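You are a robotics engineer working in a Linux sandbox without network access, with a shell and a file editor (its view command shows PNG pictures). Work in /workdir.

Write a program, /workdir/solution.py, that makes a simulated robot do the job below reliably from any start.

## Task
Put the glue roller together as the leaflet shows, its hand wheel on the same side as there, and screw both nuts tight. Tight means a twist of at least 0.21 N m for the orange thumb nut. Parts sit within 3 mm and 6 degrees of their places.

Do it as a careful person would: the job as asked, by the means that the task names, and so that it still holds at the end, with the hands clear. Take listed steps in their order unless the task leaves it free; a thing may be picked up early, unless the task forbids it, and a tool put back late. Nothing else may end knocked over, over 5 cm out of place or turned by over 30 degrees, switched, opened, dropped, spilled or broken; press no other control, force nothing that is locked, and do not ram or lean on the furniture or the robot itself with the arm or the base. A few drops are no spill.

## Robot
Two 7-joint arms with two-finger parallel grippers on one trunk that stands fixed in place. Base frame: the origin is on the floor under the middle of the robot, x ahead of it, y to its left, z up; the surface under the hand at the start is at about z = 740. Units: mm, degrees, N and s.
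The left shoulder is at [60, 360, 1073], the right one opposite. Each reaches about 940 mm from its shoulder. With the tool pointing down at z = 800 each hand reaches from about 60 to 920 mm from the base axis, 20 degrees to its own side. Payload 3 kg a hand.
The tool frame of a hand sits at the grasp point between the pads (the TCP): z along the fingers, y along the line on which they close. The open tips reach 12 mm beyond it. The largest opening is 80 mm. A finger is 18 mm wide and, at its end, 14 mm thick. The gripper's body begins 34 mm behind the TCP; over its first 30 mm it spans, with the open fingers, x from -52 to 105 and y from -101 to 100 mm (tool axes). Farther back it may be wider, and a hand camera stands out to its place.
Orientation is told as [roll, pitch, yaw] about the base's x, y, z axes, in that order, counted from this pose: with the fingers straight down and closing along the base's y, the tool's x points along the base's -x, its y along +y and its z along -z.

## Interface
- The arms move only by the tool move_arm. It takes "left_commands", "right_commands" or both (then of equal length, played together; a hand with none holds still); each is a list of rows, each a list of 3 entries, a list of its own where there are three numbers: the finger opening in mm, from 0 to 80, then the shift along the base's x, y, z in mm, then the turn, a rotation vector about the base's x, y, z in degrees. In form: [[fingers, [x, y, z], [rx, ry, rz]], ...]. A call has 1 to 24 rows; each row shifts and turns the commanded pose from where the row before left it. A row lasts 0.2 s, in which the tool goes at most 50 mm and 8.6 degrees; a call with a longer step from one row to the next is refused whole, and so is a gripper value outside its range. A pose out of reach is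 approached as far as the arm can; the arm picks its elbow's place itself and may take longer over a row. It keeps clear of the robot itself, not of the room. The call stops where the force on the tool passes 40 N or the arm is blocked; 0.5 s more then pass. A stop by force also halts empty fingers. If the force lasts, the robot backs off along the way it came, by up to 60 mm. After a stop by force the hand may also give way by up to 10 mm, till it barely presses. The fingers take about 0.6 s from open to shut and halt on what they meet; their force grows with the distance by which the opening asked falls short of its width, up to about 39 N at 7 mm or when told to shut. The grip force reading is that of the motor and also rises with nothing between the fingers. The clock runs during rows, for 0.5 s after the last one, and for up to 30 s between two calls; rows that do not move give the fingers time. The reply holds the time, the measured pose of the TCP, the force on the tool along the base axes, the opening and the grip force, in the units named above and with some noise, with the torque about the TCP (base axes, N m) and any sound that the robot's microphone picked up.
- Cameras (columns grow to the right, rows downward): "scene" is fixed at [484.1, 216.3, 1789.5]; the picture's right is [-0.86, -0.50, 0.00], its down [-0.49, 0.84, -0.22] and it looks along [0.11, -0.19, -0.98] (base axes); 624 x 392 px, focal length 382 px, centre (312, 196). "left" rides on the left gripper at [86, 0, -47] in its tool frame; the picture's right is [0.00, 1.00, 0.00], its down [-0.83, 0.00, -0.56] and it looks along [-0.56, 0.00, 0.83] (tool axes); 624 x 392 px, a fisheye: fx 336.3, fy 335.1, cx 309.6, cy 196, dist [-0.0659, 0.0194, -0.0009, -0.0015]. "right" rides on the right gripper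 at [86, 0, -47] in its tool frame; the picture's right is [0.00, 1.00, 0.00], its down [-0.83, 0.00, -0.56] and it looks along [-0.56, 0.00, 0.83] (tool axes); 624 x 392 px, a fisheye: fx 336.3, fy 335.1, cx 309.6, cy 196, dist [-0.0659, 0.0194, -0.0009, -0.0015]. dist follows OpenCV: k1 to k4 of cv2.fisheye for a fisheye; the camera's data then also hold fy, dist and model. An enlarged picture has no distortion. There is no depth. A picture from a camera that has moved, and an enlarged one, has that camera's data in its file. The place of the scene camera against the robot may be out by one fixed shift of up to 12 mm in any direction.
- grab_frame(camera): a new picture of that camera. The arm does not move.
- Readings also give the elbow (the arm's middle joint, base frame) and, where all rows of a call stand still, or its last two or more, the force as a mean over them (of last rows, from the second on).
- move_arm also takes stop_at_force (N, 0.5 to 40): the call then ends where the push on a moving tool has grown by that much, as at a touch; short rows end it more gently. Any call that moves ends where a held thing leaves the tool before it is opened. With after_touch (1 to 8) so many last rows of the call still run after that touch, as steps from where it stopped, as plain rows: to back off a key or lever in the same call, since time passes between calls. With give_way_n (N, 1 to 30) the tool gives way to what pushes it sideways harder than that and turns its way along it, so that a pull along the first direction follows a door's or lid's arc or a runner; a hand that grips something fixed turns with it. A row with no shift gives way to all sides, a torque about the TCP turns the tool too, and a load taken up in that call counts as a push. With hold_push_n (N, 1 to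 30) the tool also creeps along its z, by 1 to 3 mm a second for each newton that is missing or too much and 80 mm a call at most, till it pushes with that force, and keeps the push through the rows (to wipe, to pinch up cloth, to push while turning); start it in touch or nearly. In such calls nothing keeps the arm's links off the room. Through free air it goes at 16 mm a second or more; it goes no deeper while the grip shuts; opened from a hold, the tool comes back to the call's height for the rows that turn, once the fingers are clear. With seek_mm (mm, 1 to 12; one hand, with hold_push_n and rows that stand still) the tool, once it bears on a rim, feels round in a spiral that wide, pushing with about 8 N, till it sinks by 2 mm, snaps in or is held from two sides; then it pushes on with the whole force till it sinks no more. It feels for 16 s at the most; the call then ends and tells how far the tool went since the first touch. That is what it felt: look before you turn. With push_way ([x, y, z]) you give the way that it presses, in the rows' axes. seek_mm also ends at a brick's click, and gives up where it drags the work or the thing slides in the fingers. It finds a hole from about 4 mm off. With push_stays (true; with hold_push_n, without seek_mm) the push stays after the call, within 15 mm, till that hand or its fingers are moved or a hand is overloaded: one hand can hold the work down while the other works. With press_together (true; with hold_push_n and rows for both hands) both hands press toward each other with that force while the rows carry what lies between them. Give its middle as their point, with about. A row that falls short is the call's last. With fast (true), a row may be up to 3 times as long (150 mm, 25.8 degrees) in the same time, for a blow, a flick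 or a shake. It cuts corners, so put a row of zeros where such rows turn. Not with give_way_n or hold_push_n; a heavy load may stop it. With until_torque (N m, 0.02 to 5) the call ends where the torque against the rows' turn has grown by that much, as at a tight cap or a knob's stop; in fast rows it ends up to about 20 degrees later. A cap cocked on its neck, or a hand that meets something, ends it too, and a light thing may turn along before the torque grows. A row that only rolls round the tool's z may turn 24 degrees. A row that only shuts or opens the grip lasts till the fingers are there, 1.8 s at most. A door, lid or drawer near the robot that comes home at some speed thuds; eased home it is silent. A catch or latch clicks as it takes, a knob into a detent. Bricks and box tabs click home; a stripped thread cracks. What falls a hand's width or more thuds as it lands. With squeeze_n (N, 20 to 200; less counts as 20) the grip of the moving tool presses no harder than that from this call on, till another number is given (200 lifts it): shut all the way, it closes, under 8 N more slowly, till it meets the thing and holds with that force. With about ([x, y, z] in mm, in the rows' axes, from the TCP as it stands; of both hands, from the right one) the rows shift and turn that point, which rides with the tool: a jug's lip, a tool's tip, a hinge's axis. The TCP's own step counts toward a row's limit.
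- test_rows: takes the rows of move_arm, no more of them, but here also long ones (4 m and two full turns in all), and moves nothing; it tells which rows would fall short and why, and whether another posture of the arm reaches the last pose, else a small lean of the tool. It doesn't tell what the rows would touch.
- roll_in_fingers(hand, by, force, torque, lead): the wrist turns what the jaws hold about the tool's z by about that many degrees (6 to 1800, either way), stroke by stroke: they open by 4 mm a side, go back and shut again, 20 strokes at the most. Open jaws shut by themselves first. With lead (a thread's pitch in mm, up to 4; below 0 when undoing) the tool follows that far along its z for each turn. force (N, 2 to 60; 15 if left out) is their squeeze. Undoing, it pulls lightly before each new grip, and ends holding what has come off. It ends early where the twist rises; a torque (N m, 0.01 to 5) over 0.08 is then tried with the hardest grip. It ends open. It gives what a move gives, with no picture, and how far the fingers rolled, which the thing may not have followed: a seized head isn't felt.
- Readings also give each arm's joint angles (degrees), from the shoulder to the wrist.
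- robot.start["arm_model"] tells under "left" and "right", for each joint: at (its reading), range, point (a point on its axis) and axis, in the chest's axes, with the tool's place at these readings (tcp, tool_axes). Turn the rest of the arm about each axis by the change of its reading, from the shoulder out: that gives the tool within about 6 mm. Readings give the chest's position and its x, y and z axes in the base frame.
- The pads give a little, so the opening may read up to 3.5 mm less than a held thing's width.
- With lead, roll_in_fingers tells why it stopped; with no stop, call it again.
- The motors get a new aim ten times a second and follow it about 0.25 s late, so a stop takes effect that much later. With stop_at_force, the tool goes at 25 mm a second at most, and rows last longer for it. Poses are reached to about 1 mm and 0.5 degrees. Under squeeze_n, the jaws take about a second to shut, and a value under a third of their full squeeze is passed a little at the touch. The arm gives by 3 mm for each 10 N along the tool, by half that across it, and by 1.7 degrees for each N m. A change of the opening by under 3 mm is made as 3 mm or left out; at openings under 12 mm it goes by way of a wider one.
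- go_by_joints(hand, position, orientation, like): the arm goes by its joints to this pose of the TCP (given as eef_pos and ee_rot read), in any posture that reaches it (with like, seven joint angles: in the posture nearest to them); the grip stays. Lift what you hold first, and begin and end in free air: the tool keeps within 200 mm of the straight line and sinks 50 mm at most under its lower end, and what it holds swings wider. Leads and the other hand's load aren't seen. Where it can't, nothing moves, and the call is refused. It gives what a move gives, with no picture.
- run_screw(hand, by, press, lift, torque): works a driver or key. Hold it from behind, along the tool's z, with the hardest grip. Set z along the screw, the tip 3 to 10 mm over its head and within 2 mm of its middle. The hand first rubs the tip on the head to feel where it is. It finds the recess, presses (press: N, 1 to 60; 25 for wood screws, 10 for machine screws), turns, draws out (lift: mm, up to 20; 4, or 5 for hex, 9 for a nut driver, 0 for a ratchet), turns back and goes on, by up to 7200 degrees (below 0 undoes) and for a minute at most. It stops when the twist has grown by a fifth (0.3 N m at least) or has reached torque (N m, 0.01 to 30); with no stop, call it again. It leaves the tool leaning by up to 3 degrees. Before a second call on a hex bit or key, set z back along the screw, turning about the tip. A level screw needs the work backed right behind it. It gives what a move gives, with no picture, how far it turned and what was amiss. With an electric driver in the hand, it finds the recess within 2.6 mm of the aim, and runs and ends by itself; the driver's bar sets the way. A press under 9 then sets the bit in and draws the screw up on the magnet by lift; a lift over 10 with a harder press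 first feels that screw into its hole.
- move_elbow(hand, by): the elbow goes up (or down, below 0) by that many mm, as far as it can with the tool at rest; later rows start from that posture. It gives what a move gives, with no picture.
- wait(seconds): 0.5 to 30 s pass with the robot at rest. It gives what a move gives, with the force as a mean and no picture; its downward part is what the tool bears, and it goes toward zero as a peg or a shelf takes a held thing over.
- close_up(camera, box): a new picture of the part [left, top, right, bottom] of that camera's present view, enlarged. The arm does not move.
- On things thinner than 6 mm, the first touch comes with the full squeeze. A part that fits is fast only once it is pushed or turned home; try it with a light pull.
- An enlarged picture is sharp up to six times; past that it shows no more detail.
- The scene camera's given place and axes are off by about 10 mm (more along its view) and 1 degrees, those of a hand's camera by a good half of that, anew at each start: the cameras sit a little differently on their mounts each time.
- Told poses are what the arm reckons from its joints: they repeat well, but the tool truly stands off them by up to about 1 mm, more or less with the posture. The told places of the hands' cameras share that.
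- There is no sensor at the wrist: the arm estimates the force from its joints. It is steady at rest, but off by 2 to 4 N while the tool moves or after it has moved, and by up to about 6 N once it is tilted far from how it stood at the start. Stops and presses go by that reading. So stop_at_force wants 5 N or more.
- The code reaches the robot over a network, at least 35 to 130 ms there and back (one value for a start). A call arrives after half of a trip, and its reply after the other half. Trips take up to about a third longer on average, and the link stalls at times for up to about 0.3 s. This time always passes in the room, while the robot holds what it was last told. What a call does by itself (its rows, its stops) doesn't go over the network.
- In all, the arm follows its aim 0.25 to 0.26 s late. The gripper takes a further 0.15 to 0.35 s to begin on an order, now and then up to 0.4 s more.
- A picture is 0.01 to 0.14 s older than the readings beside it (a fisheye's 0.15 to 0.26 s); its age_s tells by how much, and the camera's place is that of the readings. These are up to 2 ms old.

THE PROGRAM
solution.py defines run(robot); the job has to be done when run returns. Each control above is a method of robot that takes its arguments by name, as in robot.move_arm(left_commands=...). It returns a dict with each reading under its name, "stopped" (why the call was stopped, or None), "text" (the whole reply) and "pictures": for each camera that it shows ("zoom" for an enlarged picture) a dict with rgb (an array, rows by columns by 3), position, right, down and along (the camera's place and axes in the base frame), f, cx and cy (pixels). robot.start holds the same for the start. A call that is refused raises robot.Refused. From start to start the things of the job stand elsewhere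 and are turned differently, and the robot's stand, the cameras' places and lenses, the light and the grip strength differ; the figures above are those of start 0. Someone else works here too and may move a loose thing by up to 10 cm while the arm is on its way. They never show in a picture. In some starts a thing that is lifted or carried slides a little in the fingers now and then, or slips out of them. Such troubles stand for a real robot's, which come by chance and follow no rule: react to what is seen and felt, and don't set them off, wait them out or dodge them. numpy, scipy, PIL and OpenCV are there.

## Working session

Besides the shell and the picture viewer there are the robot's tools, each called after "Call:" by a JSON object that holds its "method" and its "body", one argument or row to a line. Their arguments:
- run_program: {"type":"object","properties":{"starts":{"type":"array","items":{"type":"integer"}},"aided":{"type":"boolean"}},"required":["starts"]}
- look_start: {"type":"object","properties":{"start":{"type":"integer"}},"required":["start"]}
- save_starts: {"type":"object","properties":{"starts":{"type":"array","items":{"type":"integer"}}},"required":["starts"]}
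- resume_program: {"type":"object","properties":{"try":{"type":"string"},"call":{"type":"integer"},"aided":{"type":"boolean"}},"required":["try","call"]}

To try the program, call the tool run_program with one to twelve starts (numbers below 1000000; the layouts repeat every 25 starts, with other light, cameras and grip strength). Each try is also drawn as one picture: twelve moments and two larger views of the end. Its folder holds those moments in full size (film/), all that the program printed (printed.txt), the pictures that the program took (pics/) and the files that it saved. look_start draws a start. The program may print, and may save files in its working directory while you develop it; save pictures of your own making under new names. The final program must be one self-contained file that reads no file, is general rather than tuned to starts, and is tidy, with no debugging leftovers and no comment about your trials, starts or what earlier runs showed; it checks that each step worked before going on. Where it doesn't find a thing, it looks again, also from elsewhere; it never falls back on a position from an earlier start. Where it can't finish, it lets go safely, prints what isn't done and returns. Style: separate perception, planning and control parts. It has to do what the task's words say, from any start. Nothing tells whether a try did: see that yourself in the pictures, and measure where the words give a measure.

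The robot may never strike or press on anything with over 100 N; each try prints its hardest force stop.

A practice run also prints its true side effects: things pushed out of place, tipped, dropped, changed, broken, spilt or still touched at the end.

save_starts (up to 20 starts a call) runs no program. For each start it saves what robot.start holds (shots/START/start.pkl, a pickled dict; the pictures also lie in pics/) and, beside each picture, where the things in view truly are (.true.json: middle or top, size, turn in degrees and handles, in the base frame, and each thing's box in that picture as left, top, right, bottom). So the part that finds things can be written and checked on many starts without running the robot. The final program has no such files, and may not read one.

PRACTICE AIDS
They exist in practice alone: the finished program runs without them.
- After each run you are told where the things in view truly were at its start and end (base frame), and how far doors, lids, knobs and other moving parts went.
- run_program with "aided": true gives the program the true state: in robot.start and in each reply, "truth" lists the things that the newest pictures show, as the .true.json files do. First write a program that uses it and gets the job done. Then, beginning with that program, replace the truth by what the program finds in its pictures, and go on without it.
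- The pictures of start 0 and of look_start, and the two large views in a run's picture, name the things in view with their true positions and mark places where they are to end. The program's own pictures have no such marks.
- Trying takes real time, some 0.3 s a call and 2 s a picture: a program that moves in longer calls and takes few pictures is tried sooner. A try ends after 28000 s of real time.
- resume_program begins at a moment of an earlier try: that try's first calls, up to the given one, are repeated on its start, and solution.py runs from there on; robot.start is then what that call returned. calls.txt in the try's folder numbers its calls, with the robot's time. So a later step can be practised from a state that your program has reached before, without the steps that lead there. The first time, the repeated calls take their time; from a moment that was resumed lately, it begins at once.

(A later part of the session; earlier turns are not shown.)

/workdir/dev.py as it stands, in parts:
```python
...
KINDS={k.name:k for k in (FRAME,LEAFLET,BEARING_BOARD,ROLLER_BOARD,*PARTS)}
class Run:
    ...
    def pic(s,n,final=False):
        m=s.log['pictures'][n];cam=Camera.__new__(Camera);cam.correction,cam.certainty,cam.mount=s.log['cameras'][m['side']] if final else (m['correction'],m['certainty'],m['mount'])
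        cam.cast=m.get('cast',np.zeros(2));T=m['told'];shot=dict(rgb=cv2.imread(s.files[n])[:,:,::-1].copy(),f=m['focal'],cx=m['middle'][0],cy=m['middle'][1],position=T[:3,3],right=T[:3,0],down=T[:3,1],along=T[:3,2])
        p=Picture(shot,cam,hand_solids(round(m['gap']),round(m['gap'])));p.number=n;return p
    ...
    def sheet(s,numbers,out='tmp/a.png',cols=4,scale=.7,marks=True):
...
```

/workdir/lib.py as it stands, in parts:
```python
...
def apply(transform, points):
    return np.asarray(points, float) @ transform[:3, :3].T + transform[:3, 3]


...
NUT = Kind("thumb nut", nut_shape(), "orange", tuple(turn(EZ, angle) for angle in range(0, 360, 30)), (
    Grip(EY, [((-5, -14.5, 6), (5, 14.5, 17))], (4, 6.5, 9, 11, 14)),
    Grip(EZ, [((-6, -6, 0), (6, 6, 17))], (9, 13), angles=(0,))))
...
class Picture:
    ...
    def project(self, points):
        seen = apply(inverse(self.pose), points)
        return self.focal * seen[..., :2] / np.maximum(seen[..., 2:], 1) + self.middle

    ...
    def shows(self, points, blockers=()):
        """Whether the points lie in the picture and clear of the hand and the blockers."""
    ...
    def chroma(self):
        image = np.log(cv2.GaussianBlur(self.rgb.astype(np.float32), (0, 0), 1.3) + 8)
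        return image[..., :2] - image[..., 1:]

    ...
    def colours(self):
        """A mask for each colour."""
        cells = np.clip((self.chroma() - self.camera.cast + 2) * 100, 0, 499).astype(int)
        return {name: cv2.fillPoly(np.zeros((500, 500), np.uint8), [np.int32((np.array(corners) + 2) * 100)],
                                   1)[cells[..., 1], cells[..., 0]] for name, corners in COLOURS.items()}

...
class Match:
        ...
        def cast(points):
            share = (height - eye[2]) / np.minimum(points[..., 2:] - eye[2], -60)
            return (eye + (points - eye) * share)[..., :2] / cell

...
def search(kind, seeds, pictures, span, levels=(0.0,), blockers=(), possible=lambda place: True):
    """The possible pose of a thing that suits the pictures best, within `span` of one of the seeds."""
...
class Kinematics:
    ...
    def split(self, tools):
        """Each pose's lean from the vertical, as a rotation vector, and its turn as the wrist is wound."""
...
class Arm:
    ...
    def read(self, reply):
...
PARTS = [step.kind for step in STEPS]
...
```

```bash
cd /workdir && grep -n "board\|patches" runs/028_start10/log.txt | head -12 | cut -c1-330; sed -n '/STATE step4/,$p' runs/028_start10/log.txt | head -50 | cut -c1-250; python3 -c "
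import json
for t in json.load(open('shots/10/pics/000_scene.true.json'))  if 0 else []: print(t)"; ls shots/10 shots/10/pics
```

```text
12:[41 68s r40]   search roller board p[7, 8, 9, 10] 0.53 seen 0.58 tint 1.00 [714.4 260.1 739.8] [  0.   -0.1 -93.7] 
13:[41 68s r41]   search bearing board p[7, 8, 9, 10] 0.58 seen 0.55 tint 1.00 [713.5 260.  740.5] [-0.2  0.1 86.2] 
14:[41 68s r41] patches green 731,281 a2834 | grey 730,229 a140 | white 730,229 a206 | gold 620,345 a7237 | green 730,295 a1471 | grey 738,324 a138 | white 737,324 a199 | green 717,256 a2268 | grey 715,222 a260 | grey 808,164 a743 | grey 815,267 a2648 | white 715,221 a341 | white 807,164 a913 | white 816,268 a3686 | green 721,29
24:[77 138s r75]   search bearing board p[17, 18, 19, 20] 0.94 seen 0.46 tint 1.00 [ 709.8 -291.5  739.7] [-0.   0.  89.9] 
25:[77 138s r76] patches gold 571,-350 a745 | grey 716,-386 a932 | grey 733,-327 a871 | grey 502,-414 a1410 | orange 600,-429 a716 | orange 620,-331 a739 | white 713,-504 a360 | white 716,-386 a1054 | white 732,-327 a990 | gold 685,-250 a590 | grey 624,-235 a5653 | grey 505,-213 a1146 | white 625,-231 a5537 | blue 875,-359 a736 
113:[277 466s r304] patches gold 663,-239 a802 | grey 514,-337 a236 | grey 497,-266 a2377 | grey 621,-238 a4670 | white 499,-279 a3955 | white 622,-239 a4864 | white 500,-130 a153
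114:[277 466s r304] patches 
185:[410 693s r500] patches grey 621,-221 a5213 | grey 682,-252 a1383 | white 633,-226 a7188
186:[410 693s r500] patches 
188:[420 708s r511] patches grey 641,-235 a6373 | white 643,-236 a6916
189:[420 708s r511] patches 
202:[459 778s r568] patches grey 629,-236 a5954 | white 629,-236 a6694
[383 641s r458] STATE step4
[383 641s r459] take nylon bearing [859.2 -62.  761.5] right w36 tcp[-5.5  0.  15.2] lean 20 open 54 cost 2.8+2.4
[389 654s r466]   best nylon bearing p[101] 0.75 seen 1.00 tint 1.00 [858.6 -61.7 762. ] [-0.2 -0.5 43. ] n1 moved [-0.2  0.7  0.5] [-0.2 -0.5 -0.1]
[393 660s r470] take -> gap 35.6 F[-0.3  0.8  1.2] M[-0.  -0.  -0.1] tcp[-5.1  0.1 14.6]
[397 664s r475]   best nylon bearing p[102] 0.66 seen 1.00 tint 0.97 [858.2 -61.5 801.9] [-0.1  0.1 42.8] n1 moved [-0.1  0.   0.5] [-0.2  0.1  0.1]
[397 664s r475] pick_up -> gap 35.6 F[ 0.2  0.2 -0.1] M[ 0.   0.1 -0.1] tcp[-5.   0.1 14.1] [  0.2 -19.8  -0.1] x[ 0.7  0.7 -0. ]
[397 664s r475] put_down nylon bearing
[403 680s r491] STOPPED move_arm stopped in row 2 (right hand): touch
[404 681s r492] STOPPED move_arm stopped in row 2 (right hand): touch
[404 681s r492] lower -> 15.0 left 7.4 F[ 1.5  0.3 -0.3]
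[406 685s r495] put_down -> [ 664.2 -243.6  830.8]
[410 693s r500] patches grey 621,-221 a5213 | grey 682,-252 a1383 | white 633,-226 a7188
[410 693s r500] patches 
[416 702s r508]   search nylon bearing p[104, 105] 0.30 seen 0.73 tint 1.00 [ 624.8 -220.2  753.2] [-84.8 -79.3  84.5] 
[420 708s r511] patches grey 641,-235 a6373 | white 643,-236 a6916
[420 708s r511] patches 
[427 718s r518]   search nylon bearing p[107, 108] 0.35 seen 0.95 tint 0.98 [ 674.7 -247.8  759.6] [ -9.9 -79.2  -4.1] 
[434 730s r527]   search nylon bearing p[109, 110] 0.75 seen 1.00 tint 1.00 [ 679.2 -248.6  757.6] [-13.3 -89.8 175.4] 
[434 730s r528] take nylon bearing [ 679.2 -248.6  757.6] right w36 tcp[11.6  0.   6.7] lean 30 open 54 cost 2.5+1.4
[440 743s r535]   best nylon bearing p[111] 0.83 seen 0.90 tint 1.00 [ 679.2 -248.7  757.2] [113.8 -90.   48.2] n1 moved [-0.4  0.1 -0. ] [-0.1 -0.  -0. ]
[444 749s r539] take -> gap 35.2 F[ 1.6 -0.7 -0.7] M[-0.   0.2 -0.1] tcp[11.6  0.1  6.4]
[448 753s r544]   best nylon bearing p[112] 0.84 seen 0.91 tint 1.00 [ 678.7 -248.5  797.3] [ 24.1 -89.5 138. ] n1 moved [-0.4  0.  -0.8] [-0.1  0.4  0.1]
[448 753s r544] pick_up -> gap 35.2 F[ 1.4 -0.2  0.1] M[-0.1  0.1 -0.2] tcp[11.9  0.   7.2] [ 0.1 59.3 -0. ] x[-0.  0.  1.]
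[448 753s r544] put_down nylon bearing
[453 767s r558] STOPPED move_arm stopped in row 2 (right hand): touch
[454 768s r560] STOPPED move_arm stopped in row 2 (right hand): touch
[454 768s r560] lower -> 15.0 left 8.1 F[-0.1  0.1 -0.5]
[456 772s r563] put_down -> [ 653.9 -231.1  824.3]
[459 778s r568] patches grey 629,-236 a5954 | white 629,-236 a6694
[459 778s r568] patches 
[465 788s r576]   search nylon bearing p[114, 115] 0.29 seen 0.88 tint 0.88 [ 615.7 -263.2  754.5] [  89.3  -63.8 -179.5] 
[470 799s r584] patches grey 505,-103 a601 | grey 636,-228 a6379 | white 505,-104 a661 | white 637,-228 a6793
[470 799s r584] patches 
[476 810s r594]   search nylon bearing p[117, 118] 0.27 seen 1.00 tint 0.00 [ 492.5 -100.7  757.1] [-54.9 -65.5  57.3] 
[483 823s r605]   search nylon bearing p[119, 120] 0.32 seen 0.61 tint 0.97 [ 625.2 -218.5  748.2] [ 87.4 -85.1  92.6] 
[500 850s r624] patches grey 676,-268 a720 | white 768,-426 a1137 | grey 630,-228 a5804 | white 632,-229 a6539 | gold 956,-364 a11474 | gold 951,-282 a405
[516 877s r644] patches white 506,561 a707
[523 889s r653]   search nylon bearing p[129, 130] 0.15 seen 1.00 tint 0.83 [493.  574.2 764.2] [ 52.4 -65.9 -55.2] 
[532 904s r664]   search nylon bearing p[131, 132] 0.23 seen 1.00 tint 0.00 [ 746.3 -418.9  780.2] [ 21.5  21.4 -90.1] 
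[539 917s r672]   search nylon bearing p[133, 134] 0.30 seen 0.96 tint 0.95 [ 632.1 -218.5  760. ] [ 70.3 -78.8  19.3] 
[554 942s r689] patches grey 707,-550 a771 | white 574,-505 a665 | white 753,-542 a7432 | white 711,-501 a188 | grey 631,-239 a7222 | white 632,-239 a7831 | gold 959,-401 a13270
[572 978s r713] patches grey 513,97 a158 | grey 976,84 a21556
[580 993s r722]   search nylon bearing p[143, 144] 0.30 seen 1.00 tint 0.00 [ 552.1 -484.8  765.2] [ 57.1  -2.9 -87. ] 
[587 1004s r729]   search nylon bearing p[145, 146] 0.25 seen 1.00 tint 0.00 [ 773.6 -560.5  776.6] [ 31.   22.1 -71.2] 
[594 1017s r738]   search nylon bearing p[147, 148] 0.33 seen 1.00 tint 0.85 [ 626.9 -214.9  771. ] [-83.8 -70.9  83.4] 
[611 1053s r758] patches grey 623,-271 a1581 | grey 681,-275 a317 | white 623,-271 a1649 | white 681,-275 a360 | grey 643,-235 a5638 | white 646,-235 a6318 | white 495,-238 a1440 | gold 954,-374 a9759 | grey 805,-544 a569 | grey 904,-525 a3494 | gold
[625 1077s r774] patches 
[634 1094s r785]   search nylon bearing p[157, 159] 0.28 seen 1.00 tint 0.50 [ 475.1 -251.4  763. ] [  83.6  -59.5 -174. ] 
[637 1098s r788]   search nylon bearing p[158, 160] 0.28 seen 0.99 tint 0.87 [ 632.1 -265.4  765. ] [-71.9 -65.  -20. ] 
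[645 1108s r796]   search nylon bearing p[161, 163] 0.73 seen 0.95 tint 1.00 [ 681.3 -257.4  757.5] [ 27.6 -89.9 107.9] 
shots/10:
pics
start.pkl

shots/10/pics:
000_left.json
000_left.png
000_left.true.json
000_right.json
000_right.png
000_right.true.json
000_scene.json
000_scene.png
000_scene.true.json
```

View /workdir/runs/028_start10/film.png

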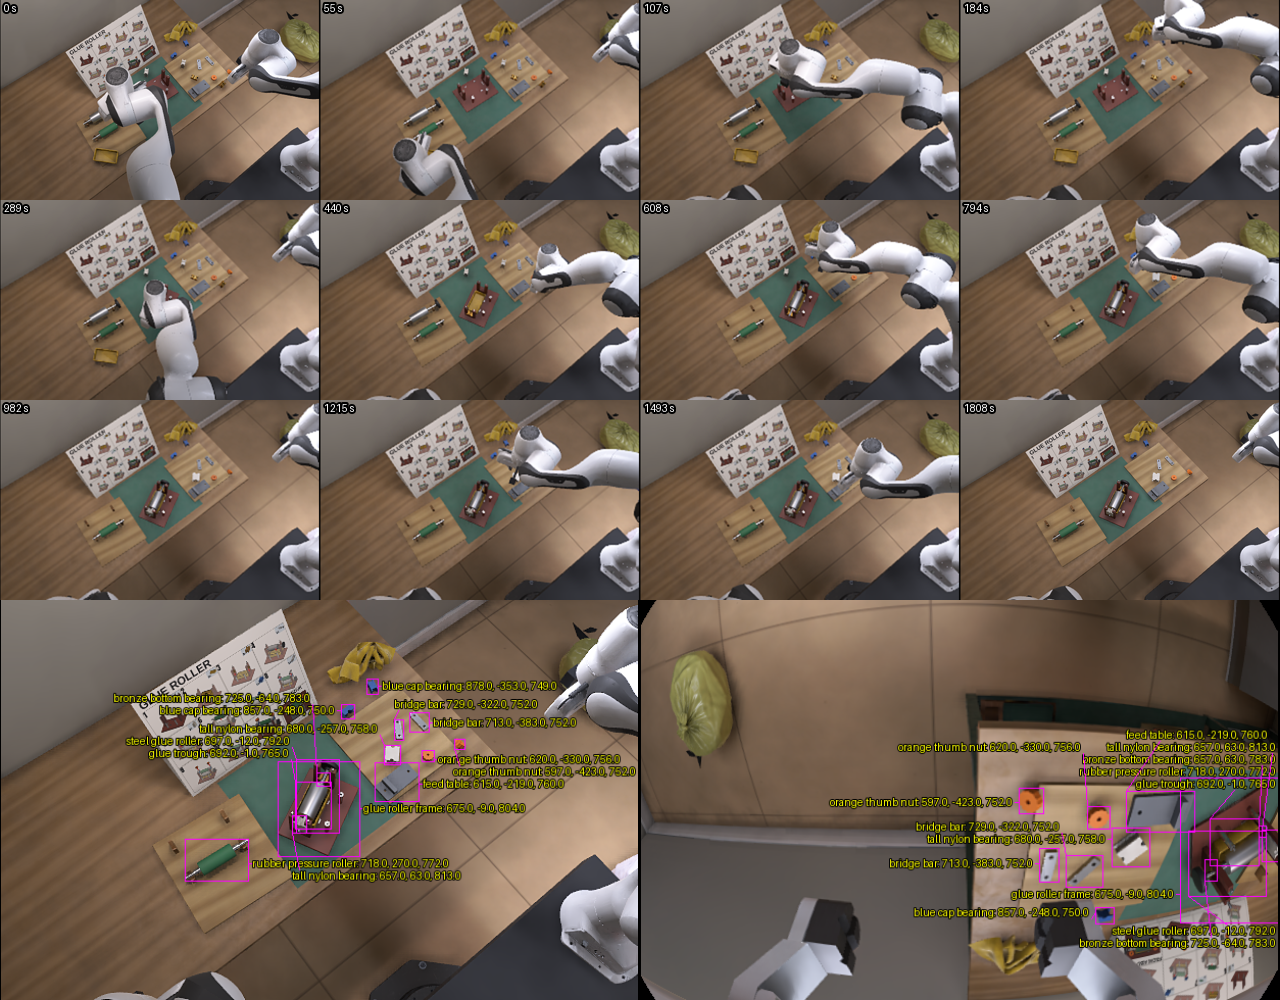

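```bash
cd /workdir && sed -n '25,/STATE surveyed/p' runs/028_start10/log.txt | cut -c1-170 | grep -n "feed\|STATE"; cat > tmp/t1.py <<'E'
from offline import *
r=Run('028_start10');print([t[0] for t in r.log['first']])
ev=[e for e in r.events if e.get('kind')=='feed table']
r.sheet(sorted({n for e in ev for n in e['pictures']})[:8],cols=4,scale=.6)
E
./py tmp/t1.py
```

```text
4:[89 148s r88]   search feed table p[21, 24] 0.39 seen 0.85 tint 0.33 [879.4 -63.1 785.2] [ 29.8 -44.1 142.2] 
6:[98 167s r100]   search feed table p[29, 30] 0.62 seen 0.39 tint 0.33 [937.3 -39.2 781.4] [160.  -23.4  90.4] 
30:[165 266s r176] STATE surveyed
['frame', 'leaflet', 'roller board', 'bearing board', 'feed table', 'nylon bearing', 'bronze bearing', 'nylon bearing', 'thumb nut', 'bridge bar', 'bridge bar', 'thumb nut', 'bronze bearing', 'blue cap', 'blue cap', 'glue trough', 'rubber roller', 'steel roller']
```

View /workdir/tmp/a.png

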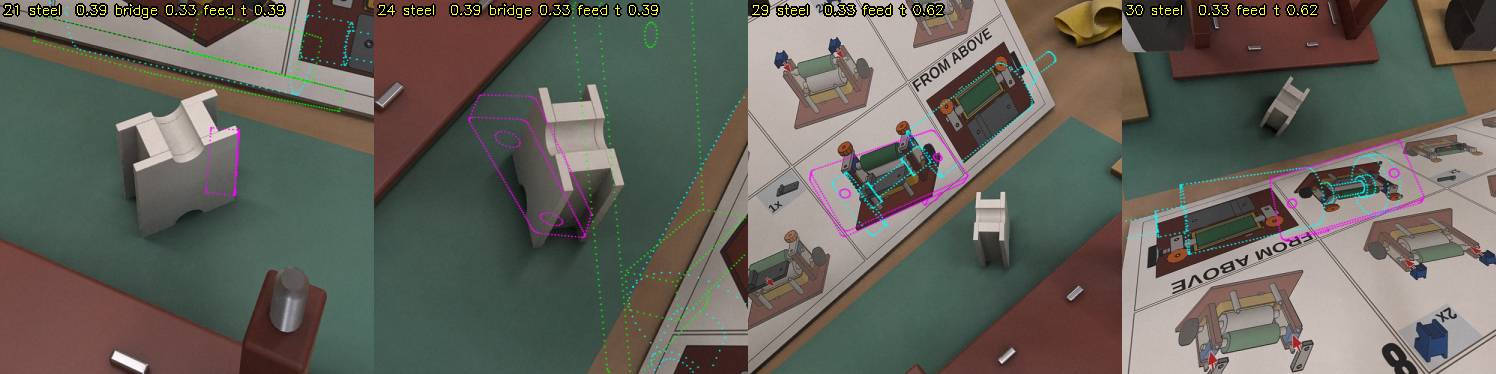

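```bash
cd /workdir && cat > tmp/t1.py <<'E'
from offline import *
import collections
D=collections.defaultdict(list)
for d in sorted(glob.glob('runs/02[78]_start*')):
    log=pickle.load(open(d+'/log.pkl','rb'))
    for e in log['events']:
        if e['what']=='search' and KINDS[e['kind']] in PARTS and e['score']>0.45:
            D[e['kind']].append((round(float(e['score']),2),round(float(e['tint']),2),round(float(e['seen']),2),d[5:8]+'/'+d.split('start')[1]))
for k,v in D.items():
    print(k,len(v),'low score:',[x for x in sorted(v) if x[0]<0.69]);print('     low tint',[x for x in sorted(v,key=lambda x:x[1]) if x[1]<0.6 and x[0]>=.69])
E
./py tmp/t1.py | tr -d "'"
```

```text
thumb nut 32 low score: []
     low tint [(0.82, 0.15, 1.0, 028/8), (0.79, 0.15, 1.0, 028/8), (0.84, 0.17, 1.0, 028/8), (0.78, 0.17, 1.0, 028/9), (0.78, 0.18, 1.0, 028/9), (0.85, 0.47, 1.0, 028/8), (0.77, 0.58, 1.0, 028/9)]
feed table 22 low score: [(0.46, 0.0, 1.0, 028/8), (0.5, 0.48, 1.0, 028/8), (0.62, 0.33, 0.39, 028/10), (0.67, 1.0, 1.0, 028/7)]
     low tint []
nylon bearing 42 low score: [(0.66, 0.6, 1.0, 028/9), (0.68, 0.82, 1.0, 028/9), (0.68, 0.95, 1.0, 028/7), (0.68, 0.97, 1.0, 027/5)]
     low tint [(0.72, 0.43, 1.0, 028/9), (0.74, 0.48, 1.0, 028/9)]
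bridge bar 40 low score: [(0.48, 0.98, 1.0, 027/5), (0.53, 0.98, 1.0, 028/10), (0.6, 0.62, 1.0, 027/6), (0.61, 0.85, 1.0, 028/11)]
     low tint [(0.71, 0.45, 1.0, 027/6), (0.69, 0.47, 1.0, 027/6), (0.72, 0.47, 1.0, 027/6), (0.72, 0.47, 1.0, 027/6), (0.77, 0.5, 1.0, 027/6), (0.7, 0.52, 1.0, 027/6), (0.7, 0.52, 1.0, 027/6)]
bronze bearing 28 low score: []
     low tint [(0.76, 0.5, 0.87, 028/9)]
blue cap 29 low score: []
     low tint []
rubber roller 12 low score: [(0.68, 0.97, 0.98, 028/11)]
     low tint []
glue trough 17 low score: [(0.46, 0.82, 1.0, 027/6), (0.57, 0.9, 0.94, 027/0)]
     low tint []
steel roller 15 low score: [(0.64, 0.55, 1.0, 028/7), (0.65, 0.58, 1.0, 027/4), (0.66, 0.78, 0.99, 027/2), (0.66, 0.82, 0.98, 027/2)]
     low tint [(0.74, 0.57, 1.0, 028/12)]
```

```bash
cd /workdir && sed -n '/STATE step12/,$p' runs/028_start7/log.txt | grep -v "best frame" | cut -c1-200 | head -64
```

```text
[751 1296s r1071] STATE step12
[751 1296s r1072] take feed table [ 620.  -177.9  760. ] left w12 tcp[-27.    0.   23.8] lean 0 open 30 cost 0.8+0.4
[761 1319s r1083]   best feed table p[169] 0.80 seen 1.00 tint 0.97 [ 620.8 -177.7  748.2] [ -0.2  -0.1 -89.9] n1 moved [-0.2  0.7  0.2] [-0.2 -0.1  0.1]
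[765 1325s r1086] take -> gap 11.8 F[ 0.3 -1.8  0.8] M[0.1 0.  0.1] tcp[-26.8   0.   23.8]
[769 1329s r1090]   best feed table p[170] 0.71 seen 0.83 tint 1.00 [ 620.4 -177.7  788.1] [ -0.3  -0.  -90.1] n1 moved [ 0.  -0.1  0.1] [-0.3  0.2  0. ]
[769 1329s r1090] pick_up -> gap 11.8 F[-0.5 -1.5 -1.2] M[ 0.1 -0.  -0.1] tcp[-26.9  -0.   23.6] [  0.2  -0.  -90. ] x[-0. -1.  0.]
[774 1339s r1099]   best feed table p[171] 0.72 seen 0.79 tint 1.00 [704.9  59.6 894.9] [  0.6   0.2 134.1] n1 moved [ 0.  -0.1 -0.1] [0.5 0.  0.1]
[774 1339s r1099] misfit -> [ -0.8  -1.1 -79.2] [ 0.3  0.1 -0.2]
[778 1345s r1103]   best feed table p[172] 0.73 seen 0.46 tint 0.96 [704.   58.2 815.8] [  0.5   0.2 134. ] n1 moved [-0.  -0.  -0.1] [ 0.4  0.1 -0. ]
[778 1345s r1103] misfit -> [ 1.   0.7 -0.4] [ 0.2  0.2 -0.7]
[782 1348s r1106]   best feed table p[173] 0.75 seen 0.44 tint 1.00 [704.7  59.1 815.6] [ -0.1  -0.4 133.4] n1 moved [-0.   0.2 -0.1] [ 0.2  0.1 -0.1]
[782 1348s r1106] misfit -> [ 2.4  0.1 -0.1] [-0.4 -0.  -1. ]
[786 1350s r1109]   best feed table p[174] 0.76 seen 0.44 tint 1.00 [707.1  59.  815.2] [  0.3  -0.2 132.4] n1 moved [-0.   0.2 -0.1] [ 0.1  0.1 -0.1]
[786 1350s r1109] misfit -> [-0.7  0.2  0.3] [ 0.  -0.2 -0.4]
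[786 1350s r1109] line_up -> feed table lean 0 fall 1.3 open 22 cost 0.9 depth 8.9
[787 1353s r1113] STOPPED move_arm stopped in row 8 (left hand): touch
[789 1356s r1117] lower -> 8.9 left 6.4 F[-2.1 -0.5  8.7]
[793 1360s r1121]   best feed table p[175] 0.72 seen 0.78 tint 1.00 [706.7  59.6 896. ] [  0.7  -0.2 132.1] n1 moved [ 0.1 -0.1 -0.1] [ 0.6 -0.   0.1]
[793 1360s r1121] misfit -> [ -2.7  -1.  -80.2] [ 0.2 -0.2  1.8]
[797 1366s r1126]   best feed table p[176] 0.75 seen 0.44 tint 1.00 [704.3  58.2 815.3] [ -0.3   0.2 133.7] n1 moved [-0.   0.1 -0.1] [ 0.2  0.  -0.1]
[797 1366s r1126] misfit -> [-5.4  0.1  0.1] [-0.   0.6 -0.8]
[801 1369s r1128]   best feed table p[177] 0.66 seen 0.46 tint 0.91 [698.6  57.9 816. ] [  0.3  -0.1 132.7] n1 moved [-0.   0.1 -0.1] [ 0.1  0.  -0.1]
[801 1369s r1128] misfit -> [ 2.3  0.6 -0.5] [ 0.2 -0.1  0.2]
[805 1372s r1131]   best feed table p[178] 0.69 seen 0.46 tint 0.91 [701.3  59.  815.4] [ -0.1  -0.2 132.6] n1 moved [-0.   0.1 -0.1] [ 0.1  0.  -0.1]
[805 1372s r1131] misfit -> [-1.5 -0.3  0.1] [-0.2  0.1  0.4]
[809 1374s r1135]   best feed table p[179] 0.72 seen 0.43 tint 0.95 [698.7  58.6 815. ] [  0.3   0.  133.1] n1 moved [-0.   0.1 -0.1] [ 0.1  0.  -0.2]
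[809 1374s r1135] misfit -> [ 2.1 -0.   0.4] [ 0.2 -0.  -0.3]
[813 1377s r1138]   best feed table p[180] 0.69 seen 0.46 tint 0.91 [701.2  58.5 815.7] [  0.   -0.6 133.1] n1 moved [-0.   0.1 -0.1] [ 0.2  0.  -0.2]
[813 1377s r1138] misfit -> [-2.8 -0.4 -0.3] [-0.4 -0.2  0.3]
[817 1380s r1140]   best feed table p[181] 0.69 seen 0.46 tint 0.91 [698.6  57.9 815.2] [  0.3   0.  133.1] n1 moved [-0.   0.1 -0.1] [ 0.1  0.  -0.2]
[817 1380s r1140] misfit -> [1.7 0.5 0.2] [ 0.3 -0.  -0.1]
Setback: the feed table could not be lined up.
[817 1380s r1140] put_down feed table
[824 1396s r1153] lower -> 15.0 left -0.3 F[ 0.1 -1.6  3.5]
[826 1399s r1155] put_down -> [659.  299.8 810.1]
[830 1405s r1158]   search frame p[182] 0.64 seen 0.52 tint 0.89 [663.1  18.9 739.8] [ -0.    0.  133.7] 
[834 1413s r1164]   search frame p[183] 0.66 seen 0.42 tint 0.71 [662.4  19.2 739.9] [ -0.1   0.  133.8] 
[837 1417s r1166]   search frame p[184] 0.70 seen 0.48 tint 0.71 [662.6  18.9 739.9] [  0.    0.  133.7] 
[837 1417s r1167]   fit frame p[182, 183, 184] 0.66 seen 0.47 tint 0.76 [662.7  19.  739.9] [ -0.    0.  133.7] moved [-0.  -0.  -0.1] [-0.  0. -0.]
[837 1417s r1167] calibrated [1.8 4.4 2.7] [-0.  -0.3 -0.4] sd [0.3 0.1 0.2] [0.  0.1 0.1] cast [-3.4 -2.5]
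[840 1422s r1170] patches grey 633,319 a4841 | white 634,318 a5161
[840 1422s r1170] patches 
[846 1430s r1177]   search feed table p[186, 187] 0.77 seen 1.00 tint 1.00 [636.4 314.2 748.6] [ -0.2   0.2 150. ] 
[846 1430s r1177] take feed table [636.4 314.1 760. ] left w12 tcp[-27.    0.   23.8] lean 0 open 30 cost 0.8+0.6
[851 1440s r1182]   best feed table p[188] 0.79 seen 1.00 tint 1.00 [636.  313.7 748.3] [ -0.3  -0.1 150.2] n1 moved [0.1 0.6 0.3] [-0.3 -0.1  0.2]
[855 1446s r1185] take -> gap 11.8 F[-0.5 -0.5  0.9] M[-0.   0.   0.1] tcp[-27.3   0.4  23. ]
[859 1450s r1189]   best feed table p[189] 0.74 seen 0.83 tint 1.00 [636.  313.4 788.6] [ -0.1  -0.1 150.2] n1 moved [-0.2  0.1  0.1] [-0.  -0.1 -0.1]
[859 1450s r1189] pick_up -> gap 11.8 F[-0.4 -0.2 -0.4] M[-0.2  0.  -0.3] tcp[-27.    0.2  23. ] [ -0.    0.2 -89.9] x[-0.9  0.5  0. ]
[862 1455s r1194]   best feed table p[190] 0.71 seen 0.78 tint 1.00 [704.6  59.2 895. ] [ -0.3   0.1 133.9] n1 moved [ 0.1 -0.1  0.1] [ 0.  -0.2 -0.1]
[862 1455s r1194] misfit -> [ -0.5  -0.8 -79.1] [-0.1  0.3 -0.1]
[866 1460s r1200]   best feed table p[191] 0.74 seen 0.44 tint 0.96 [703.8  58.5 815.9] [ -0.3  -0.3 133.8] n1 moved [0.  0.1 0.1] [-0.2 -0.1 -0.2]
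[866 1460s r1200] misfit -> [-1.2 -0.1 -0.3] [-0.3 -0.1  0.3]
[870 1463s r1203]   best feed table p[192] 0.70 seen 0.46 tint 0.92 [703.   58.8 815.6] [  0.1  -0.1 133.8] n1 moved [0.  0.1 0.1] [-0.2 -0.1 -0.2]
[870 1463s r1203] misfit -> [-5.1 -0.7  0. ] [ 0.2 -0.3 -0.4]
[874 1466s r1207]   best feed table p[193] 0.71 seen 0.43 tint 0.91 [698.2  57.7 815.7] [ -0.5   0.3 133.3] n1 moved [0.  0.1 0.1] [-0.2 -0.1 -0.2]
[874 1466s r1207] misfit -> [ 2.8  0.9 -0.1] [-0.   0.4 -0.6]
[878 1469s r1211]   best feed table p[194] 0.71 seen 0.44 tint 0.91 [700.7  58.6 815.5] [  0.1  -0.  132.7] n1 moved [0.  0.1 0.1] [-0.2 -0.1 -0.2]
[878 1469s r1211] misfit -> [-0.1  0.1  0.1] [ 0.2 -0.3 -0. ]
[878 1469s r1211] line_up -> feed table lean 0 fall 2.0 open 22 cost 1.0 depth 8.4
[879 1472s r1214] STOPPED move_arm stopped in row 8 (left hand): touch
[880 1473s r1217] STOPPED move_arm stopped in row 5 (left hand): touch
[880 1473s r1217] lower -> 8.4 left 6.2 F[-0.7 -1.3  1.4]
[884 1477s r1221]   best feed table p[195] 0.71 seen 0.78 tint 1.00 [701.2  58.5 896.1] [ -0.    0.1 133. ] n1 moved [ 0.1 -0.1  0.2] [ 0.1 -0.2 -0. ]
[884 1477s r1221] misfit -> [  2.7  -0.1 -80.1] [0.1 0.1 0.9]
```

```bash
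cd /workdir && grep "best frame p\[17[1-9]\]" runs/028_start7/log.txt | cut -c1-200; cat > tmp/t1.py <<'E'
from offline import *
r=Run('028_start7')
r.sheet([171,173,176],cols=3,scale=.8)
E
./py tmp/t1.py
```

```text
[774 1339s r1099]   best frame p[171] 0.76 seen 0.28 tint 1.00 [662.4  18.3 740.2] [ -0.1   0.  133.8] n1 moved [-0.   0.5  0.2] [-0.1  0.  -0.6]
[778 1345s r1103]   best frame p[172] 0.82 seen 0.02 tint 1.00 [662.8  19.1 740. ] [  0.    0.  133.3] n1 moved [ 0.3 -0.9  0. ] [ 0.   0.  -0.6]
[782 1348s r1106]   best frame p[173] 0.74 seen 0.02 tint 1.00 [664.5  20.  740. ] [  0.    0.  132.5] n1 moved [-0.5 -1.8  0. ] [ 0.   0.  -0.8]
[786 1350s r1109]   best frame p[174] 0.86 seen 0.02 tint 0.00 [663.6  20.3 740. ] [  0.    0.  132.1] n1 moved [ 0.8  0.5 -0. ] [ 0.   0.  -0.3]
[793 1360s r1121]   best frame p[175] 0.75 seen 0.28 tint 1.00 [662.4  18.4 740.2] [ -0.1   0.  133.8] n1 moved [-0.6  2.2  0.2] [-0.1  0.   1.7]
[797 1366s r1126]   best frame p[176] 0.61 seen 0.05 tint 0.00 [656.4  18.7 740. ] [ -0.   0. 133.] n1 moved [ 4.4  4.  -0. ] [-0.   0.  -0.8]
[801 1369s r1128]   best frame p[177] 0.55 seen 0.03 tint 0.00 [658.5  19.  740. ] [  0.   0. 133.] n1 moved [-1.2 -1.7 -0. ] [ 0.  0. -0.]
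[805 1372s r1131]   best frame p[178] 0.86 seen 0.02 tint 0.00 [657.6  19.  740. ] [  0.    0.  133.2] n1 moved [ 0.6  0.7 -0. ] [0.  0.  0.2]
[809 1374s r1135]   best frame p[179] 0.81 seen 0.02 tint 0.00 [658.5  19.1 740. ] [  0.   0. 133.] n1 moved [-0.5 -0.7  0. ] [ 0.   0.  -0.2]
```

View /workdir/tmp/a.png

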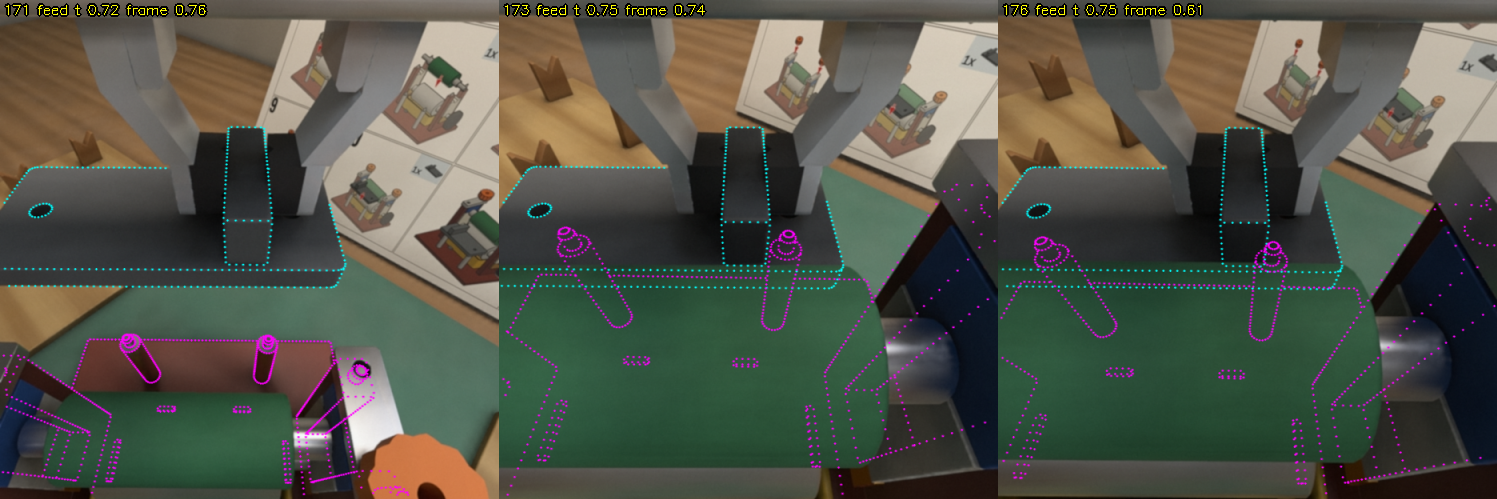

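```bash
cd /workdir && cat > tmp/t1.py <<'E'
import re,glob,collections,numpy as np
D=collections.defaultdict(list)
for f in sorted(glob.glob('runs/02[78]_start*/log.txt')):
    last='';L=open(f).read().split('\n')
    for i,l in enumerate(L):
        m=re.search(r'\] take (.*?) \[',l)
        if m: last=m.group(1)
        m=re.search(r'best frame p\[(\d+)\] ([\d.]+) seen ([\d.]+).*moved \[(.*?)\] \[(.*?)\]',l)
        if m and 'misfit' in L[i+1]:
            mv=np.array(m.group(4).split(),float);D[last].append((float(m.group(3)),np.hypot(*mv[:2]),abs(float(m.group(5).split()[2]))))
for k,v in D.items():
    v=np.array(v);print(k,len(v),end=': ')
    for a,b in ((0,.06),(.06,.12),(.12,.18),(.18,.25),(.25,1)):
        s=v[(v[:,0]>=a)&(v[:,0]<b)]
        if len(s): print(f'[{a}..] n{len(s)} {np.median(s[:,1]):.1f}/{s[:,1].max():.1f}mm {s[:,2].max():.1f}d',end='  ')
    print()
E
./py tmp/t1.py; grep -n "steel\|Setback" runs/028_start8/log.txt | sed -n '4,32p' | cut -c1-210; sed -n '/STATE step12/,$p' runs/028_start9/log.txt | grep -v "best frame" | cut -c1-200 | head -30
```

```text
glue trough 37: [0.18..] n5 0.5/0.6mm 0.1d  [0.25..] n32 0.4/1.3mm 0.2d  
bronze bearing 69: [0.25..] n69 0.2/2.2mm 0.3d  
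steel roller 24: [0.12..] n3 0.3/0.5mm 0.1d  [0.18..] n4 0.3/0.5mm 0.1d  [0.25..] n17 0.7/2.8mm 0.3d  
nylon bearing 50: [0.25..] n50 0.4/1.6mm 0.7d  
rubber roller 18: [0.25..] n18 0.3/1.6mm 0.3d  
blue cap 42: [0.25..] n42 0.4/1.7mm 0.4d  
bridge bar 55: [0.25..] n55 0.3/1.3mm 0.2d  
thumb nut 45: [0.18..] n13 0.3/0.8mm 0.2d  [0.25..] n32 0.4/1.8mm 0.5d  
feed table 83: [0..] n52 1.9/9.7mm 5.6d  [0.06..] n2 3.7/7.0mm 5.4d  [0.25..] n29 0.5/5.6mm 1.7d  
50:[165 259s r175]   search steel roller p[59, 60] 0.75 seen 1.00 tint 0.65 [856.2 274.8 766.7] [  0.   -7.2 151.9] 
132:[357 593s r410] take steel roller [844.9 280.8 769.2] left w44 tcp[24.   0.   3.5] lean 12 open 62 cost 4.9+1.8
133:[364 612s r422]   best steel roller p[102] 0.73 seen 1.00 tint 0.40 [855.8 274.9 767.4] [ -9.8  -7.3 151.9] n1 moved [ 0.4  0.1 -0.2] [ 0.2 -0.1  0. ]
135:[372 622s r430]   best steel roller p[103] 0.82 seen 1.00 tint 0.53 [855.6 275.4 806.6] [ -9.6  -7.2 151.9] n1 moved [-0.5 -0.1 -0.1] [-0.   0.1  0. ]
137:[372 622s r430] put_down steel roller
139:Setback: the left arm was stopped on its way: stopped in row 4 (left hand): the held thing left the tool; the commanded pose is now the measured one.
147:[398 669s r463]   search steel roller p[108, 109] 0.77 seen 0.80 tint 0.65 [861.2 214.6 767. ] [   0.    -7.2 -168. ] 
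148:[398 669s r463] take steel roller [848.6 211.9 769. ] left w44 tcp[-15.7   0.    3.6] lean 16 open 62 cost 7.6+1.4
149:[404 681s r470]   best steel roller p[110] 0.69 seen 0.99 tint 0.70 [861.2 214.4 767.3] [  11.    -7.2 -168. ] n1 moved [ 0.1  0.1 -0.2] [ 1. -0.  0.]
151:[412 691s r478]   best steel roller p[111] 0.67 seen 0.66 tint 0.73 [861.6 214.7 807.7] [  10.7   -7.  -168.1] n1 moved [-0.2 -0.6  0.6] [-0.   0.  -0.1]
153:Setback: the steel roller can't go in as it is held.
154:[412 691s r478] put_down steel roller
166:[446 758s r527]   search steel roller p[116, 117] 0.76 seen 0.98 tint 0.65 [861.2 214.2 766.6] [   0.   -7. -168.] 
167:[446 758s r527] take steel roller [848.6 211.5 768.9] left w44 tcp[-9.5  0.   3.5] lean 20 open 56 cost 4.5+3.2
168:[452 769s r535]   best steel roller p[118] 0.75 seen 1.00 tint 0.70 [861.  214.4 767.5] [  19.    -6.9 -167.9] n1 moved [ 0.2 -0.2  0.2] [-1.   0.1  0. ]
170:[460 779s r544]   best steel roller p[119] 0.56 seen 0.93 tint 0.73 [861.  214.8 807.4] [  19.    -7.5 -168.5] n1 moved [-0.1 -0.6  0.3] [ 0.  -0.1 -0. ]
172:[463 785s r551]   best steel roller p[120] 0.82 seen 0.70 tint 0.92 [697.1 -11.7 919.8] [ -0.1   0.3 -64.3] n1 moved [0.  0.2 0.2] [-0.   0.1  0. ]
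175:[467 792s r558]   best steel roller p[121] 0.82 seen 0.69 tint 0.85 [697.5 -12.7 805.1] [ -0.    0.2 -64.3] n1 moved [-0.1  0.1  0.2] [ 0.  0. -0.]
178:[467 792s r558] line_up -> steel roller lean 10 fall 0.0 open 54 cost 2.8 depth 13.0
183:[476 806s r571]   best steel roller p[122] 0.85 seen 0.85 tint 0.83 [697.7 -13.6 791.7] [  0.4   0.2 -64.3] n4 moved [ 0.8  0.  -0.6] [0.5 0.2 0.1]
184:[476 806s r571] inspect -> steel roller True
190:Setback: the nylon bearing did not come up.
400:Setback: the feed table did not come up.
[735 1304s r1072] STATE step12
[735 1304s r1073] take feed table [ 649.4 -256.4  760. ] right w12 tcp[-27.   -2.8  23.8] lean 20 open 30 cost 0.8+2.5
Setback: no free way leads there.
[741 1311s r1078]   search frame p[152] 0.75 seen 0.49 tint 0.93 [676.9 -71.8 739.8] [  0.1   0.  165.4] 
[744 1317s r1083]   search frame p[153] 0.71 seen 0.46 tint 1.00 [677.2 -71.8 739.5] [  0.    0.1 165.5] 
[747 1322s r1086]   search frame p[154] 0.72 seen 0.47 tint 0.92 [677.4 -71.3 739.2] [ -0.    0.1 165.3] 
[747 1322s r1086]   fit frame p[152, 153, 154] 0.72 seen 0.47 tint 0.94 [677.2 -71.6 739.8] [  0.    0.1 165.4] moved [-0.1 -0.1 -0.2] [ 0.   0.1 -0. ]
[747 1322s r1086] calibrated [-0.7 -5.2 -1.9] [-0.3  0.3 -0.2] sd [0.4 0.2 0.2] [0.  0.1 0.1] cast [6.4 5.5]
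[750 1327s r1090] patches grey 645,-256 a5022 | white 645,-257 a5351
[750 1327s r1090] patches 
[756 1335s r1097]   search feed table p[156, 157] 0.77 seen 1.00 tint 1.00 [ 649.4 -256.5  748.4] [  0.1  -0.  -33.5] 
[756 1335s r1097] take feed table [ 649.4 -256.5  760. ] right w12 tcp[-27.   -2.8  23.8] lean 20 open 30 cost 0.8+2.5
[763 1354s r1105]   best feed table p[158] 0.77 seen 1.00 tint 1.00 [ 649.5 -255.9  748.5] [ -0.4  -0.3 -33.4] n1 moved [-0.2  0.6  0.5] [-0.4 -0.3  0.1]
[767 1360s r1108] take -> gap 11.4 F[ 2.   1.3 -0.3] M[-0.   0.1  0.2] tcp[-27.3  -3.1  24.1]
[771 1364s r1112]   best feed table p[159] 0.85 seen 0.81 tint 1.00 [ 649.3 -256.   788.5] [ -0.1  -0.  -33.6] n1 moved [-0.5 -0.1  0.6] [-0.1  0.   0.1]
[771 1364s r1112] pick_up -> gap 11.4 F[ 0.8  1.6 -1.8] M[ 0.  -0.1  0.1] tcp[-26.9  -3.   23.4] [ 15.5  15.4 -89.1] x[ 0.8 -0.6  0. ]
[775 1373s r1122]   best feed table p[160] 0.44 seen 0.80 tint 0.96 [693.1 -11.4 885.7] [ -4.8   0.2 164.9] n1 moved [ 0.1 -4.  -9.3] [-4.9  0.  -0.2]
[775 1373s r1123]   best feed table p[160] 0.78 seen 0.81 tint 1.00 [693.2 -11.8 884.5] [-11.3   0.1 164.8] n46 moved [-0.2  0.5 -1.1] [-6.5 -0.1 -0.1]
[775 1373s r1123] misfit -> [ -1.   -1.4 -68.4] [-10.9   3.    0.6]
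Setback: the feed table can't go in as it is held.
[775 1373s r1123] put_down feed table
[781 1389s r1134] lower -> 15.0 left 0.4 F[-0.9  0.9  2.9]
[783 1393s r1136] put_down -> [ 776.4 -318.7  820.4]
[786 1398s r1139]   search frame p[161] 0.68 seen 0.53 tint 1.00 [677.  -71.4 739.4] [ -0.1   0.1 165.4] 
[789 1404s r1144]   search frame p[162] 0.79 seen 0.26 tint 0.83 [676.5 -71.7 740.4] [  0.1   0.  165.4] 
[792 1409s r1148]   search frame p[163] 0.35 seen 0.61 tint 0.79 [669.6 -68.9 739.2] [  0.1   0.1 165. ] 
[792 1409s r1148]   fit frame p[161, 162] 0.71 seen 0.40 tint 0.89 [676.7 -71.5 739.9] [  0.    0.1 165.4] moved [ 0.  -0.  -0.1] [0.  0.1 0. ]
[792 1409s r1148] calibrated [-0.6 -5.2 -1.9] [-0.3  0.3 -0.1] sd [0.4 0.1 0.2] [0.  0.1 0.1] cast [6.4 5.5]
[795 1414s r1152] patches grey 751,-342 a4846 | white 751,-342 a5123
[795 1414s r1152] patches 
```

```bash
cd /workdir && cat > tmp/t1.py <<'E'
from offline import *
import collections
for d in sorted(glob.glob('runs/02[78]_start*')):
    r=Run('/workdir/'+d);out=collections.defaultdict(list)
    for e in r.events:
        if e['what']=='search' and KINDS[e['kind']] in PARTS and e['score']>0.66 and len(out[e['kind']])<2:
            k=KINDS[e['kind']];S=[]
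            for n in e['pictures']:
                p=r.pic(n);P=apply(e['pose'],k.shape.inner);c,rw=p.project(P[p.shows(P)]).astype(int).T;S.append(p.chroma()[rw,c]-p.camera.cast)
            out[e['kind']].append(np.median(np.vstack(S),0))
    print(d[5:],'cast',p.camera.cast.round(2),' '.join(f"{k[:6]}"+','.join(f'({a:.2f} {b:.2f})' for a,b in out[k]) for k in ('thumb nut','bronze bearing','glue trough','nylon bearing','bridge bar','feed table')))
E
./py tmp/t1.py
```

```text
027_start0 cast [-0.02 -0.06] thumb (0.54 0.68),(0.55 0.59) bronze(0.36 0.76),(0.32 0.72) glue t(0.31 1.16),(0.27 1.02) nylon (0.06 0.05),(0.09 0.10) bridge(0.03 0.04),(0.02 0.04) feed t(0.02 -0.03),(0.05 0.05)
027_start1 cast [-0.04 -0.04] thumb (0.60 0.71),(0.57 0.58) bronze(0.34 0.78),(0.28 0.70) glue t(0.29 1.12) nylon (0.07 0.12),(0.13 0.19) bridge(0.03 0.04),(0.05 0.07) feed t(0.01 0.01)
027_start2 cast [0.07 0.06] thumb (0.51 0.50),(0.60 0.88) bronze(0.40 0.89),(0.29 0.73) glue t(0.25 1.11) nylon (0.04 0.10),(0.07 0.10) bridge(-0.02 -0.03),(-0.03 -0.05) feed t(-0.02 -0.03)
027_start4 cast [-0.01  0.03] thumb (0.55 0.64),(0.60 0.84) bronze(0.39 0.85),(0.42 0.79) glue t(0.28 1.12),(0.28 1.08) nylon (0.12 0.11),(0.07 0.11) bridge(0.01 -0.03),(0.00 -0.06) feed t(0.03 -0.01),(0.03 -0.01)
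027_start5 cast [-0.08 -0.03] thumb (0.62 0.84),(0.59 0.77) bronze(0.35 0.76),(0.35 0.78) glue t(0.28 1.11) nylon (0.11 0.09),(0.08 0.08) bridge(0.07 0.07),(0.07 0.07) feed t(0.02 -0.02)
027_start6 cast [-0.01  0.  ] thumb (0.58 0.64),(0.56 0.61) bronze(0.37 0.81),(0.31 0.71) glue t(0.27 1.11) nylon (0.08 0.12),(0.12 0.16) bridge(0.01 0.01),(0.04 0.05) feed t(0.00 -0.01)
028_start10 cast [-0.02 -0.11] thumb (0.61 0.77),(0.62 0.88) bronze(0.31 0.73),(0.36 0.76) glue t(0.31 1.07) nylon (0.07 0.11),(0.10 0.13) bridge(0.04 0.07),(0.07 0.05) feed t
028_start11 cast [-0.04 -0.09] thumb (0.54 0.52),(0.60 0.67) bronze(0.40 0.80),(0.32 0.74) glue t(0.30 1.15) nylon (0.04 0.11),(0.10 0.13) bridge(0.06 0.06),(0.04 0.03) feed t(0.01 0.01)
028_start12 cast [0.01 0.07] thumb (0.53 0.56),(0.60 0.79) bronze(0.27 0.67),(0.40 0.84) glue t(0.32 1.17) nylon (0.07 0.05),(0.06 0.09) bridge(0.06 0.05),(-0.01 -0.05) feed t(0.02 -0.02)
028_start7 cast [-0.03 -0.02] thumb (0.59 0.68),(0.61 0.76) bronze(0.34 0.78),(0.36 0.74) glue t(0.30 1.16) nylon (0.09 0.11),(0.09 0.09) bridge(0.06 0.04),(0.04 0.03) feed t(0.03 0.00),(0.05 0.04)
028_start8 cast [-0.01  0.01] thumb (0.47 0.66),(0.39 0.53) bronze(0.36 0.82),(0.30 0.68) glue t(0.31 1.14) nylon (0.09 0.14),(0.07 0.11) bridge(0.03 0.01),(0.04 0.03) feed t(0.01 0.00),(0.01 0.00)
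028_start9 cast [0.06 0.05] thumb (0.43 0.78),(0.46 0.52) bronze(0.30 0.74),(0.29 0.63) glue t(0.30 1.19) nylon (0.13 0.09),(0.12 0.09) bridge(0.04 -0.02),(0.11 0.08) feed t(0.05 -0.00),(0.06 0.00)
```

```bash
cd /workdir && cat > tmp/t1.py <<'E'
from offline import *
ims=[]
for d in ('028_start8','028_start9'):
    r=Run(d)
    for e in [e for e in r.events if e['what']=='search' and e['kind']=='thumb nut' and e['score']>.66][:2]:
        p=r.pic(e['pictures'][0]);P=apply(e['pose'],NUT.shape.inner);c,rw=p.project(P).astype(int).T;print(d,np.percentile(p.rgb[rw,c],[20,50,80],axis=0).tolist(),p.rgb[20,20],p.rgb[-20,-20])
        im=p.rgb[:,:,::-1].copy();m=im.copy();m[p.colours['orange']>0]=(255,0,255);m[p.colours['gold']>0]=(255,255,0);ims+=[im,m]
    print([l[:600] for l in open(r.dir+'/log.txt') if 'patches' in l][1])
sheet(ims,'tmp/a.png',4,.5,['']*8)
E
./py tmp/t1.py
```

```text
028_start8 [[228.8, 131.60000000000002, 54.40000000000002], [240.0, 143.5, 65.0], [243.0, 149.0, 70.2]] [192 152 103] [57 49 39]
028_start8 [[228.8, 152.0, 83.0], [230.0, 153.5, 85.0], [231.2, 156.0, 87.0]] [195 155 112] [180 138  92]
[74 126s r72] patches gold 638,-408 a743 | grey 728,-383 a986 | grey 683,-386 a838 | grey 501,-413 a1421 | orange 597,-430 a146 | orange 543,-313 a637 | white 712,-505 a328 | white 728,-382 a1073 | white 683,-386 a968 | gold 751,-232 a211 | grey 690,-284 a821 | grey 499,-176 a15964 | orange 546,-301 a390 | white 692,-283 a1230 | white 499,-177 a16798 | blue 785,-349 a658 | gold 950,-388 a11064 | grey 728,-379 a1129 | grey 864,-552 a887 | white 728,-380 a1235 | white 965,-550 a28352 | blue 852,-252 a667 | gold 752,-231 a662 | gold 952,-298 a2485 | grey 854,-72 a1437 | white 854,-72 a1481

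028_start9 [[252.6, 157.0, 81.4], [255.0, 161.0, 86.0], [255.0, 163.0, 88.0]] [147 101  63] [86 58 34]
028_start9 [[251.8, 178.8, 95.8], [254.0, 182.0, 99.0], [255.0, 186.0, 102.2]] [230 168 114] [231 159 110]
[84 148s r81] patches blue 699,-388 a538 | grey 772,-339 a816 | grey 673,-457 a896 | orange 591,-383 a388 | grey 643,-249 a4300 | white 618,-233 a1770 | white 694,-283 a229 | blue 844,-384 a556 | gold 839,-322 a707 | gold 839,-447 a523 | grey 771,-335 a1193 | grey 946,-413 a575 | orange 870,-313 a152 | white 934,-409 a1249 | grey 883,-271 a725 | orange 873,-307 a235 | white 871,-268 a1167
```

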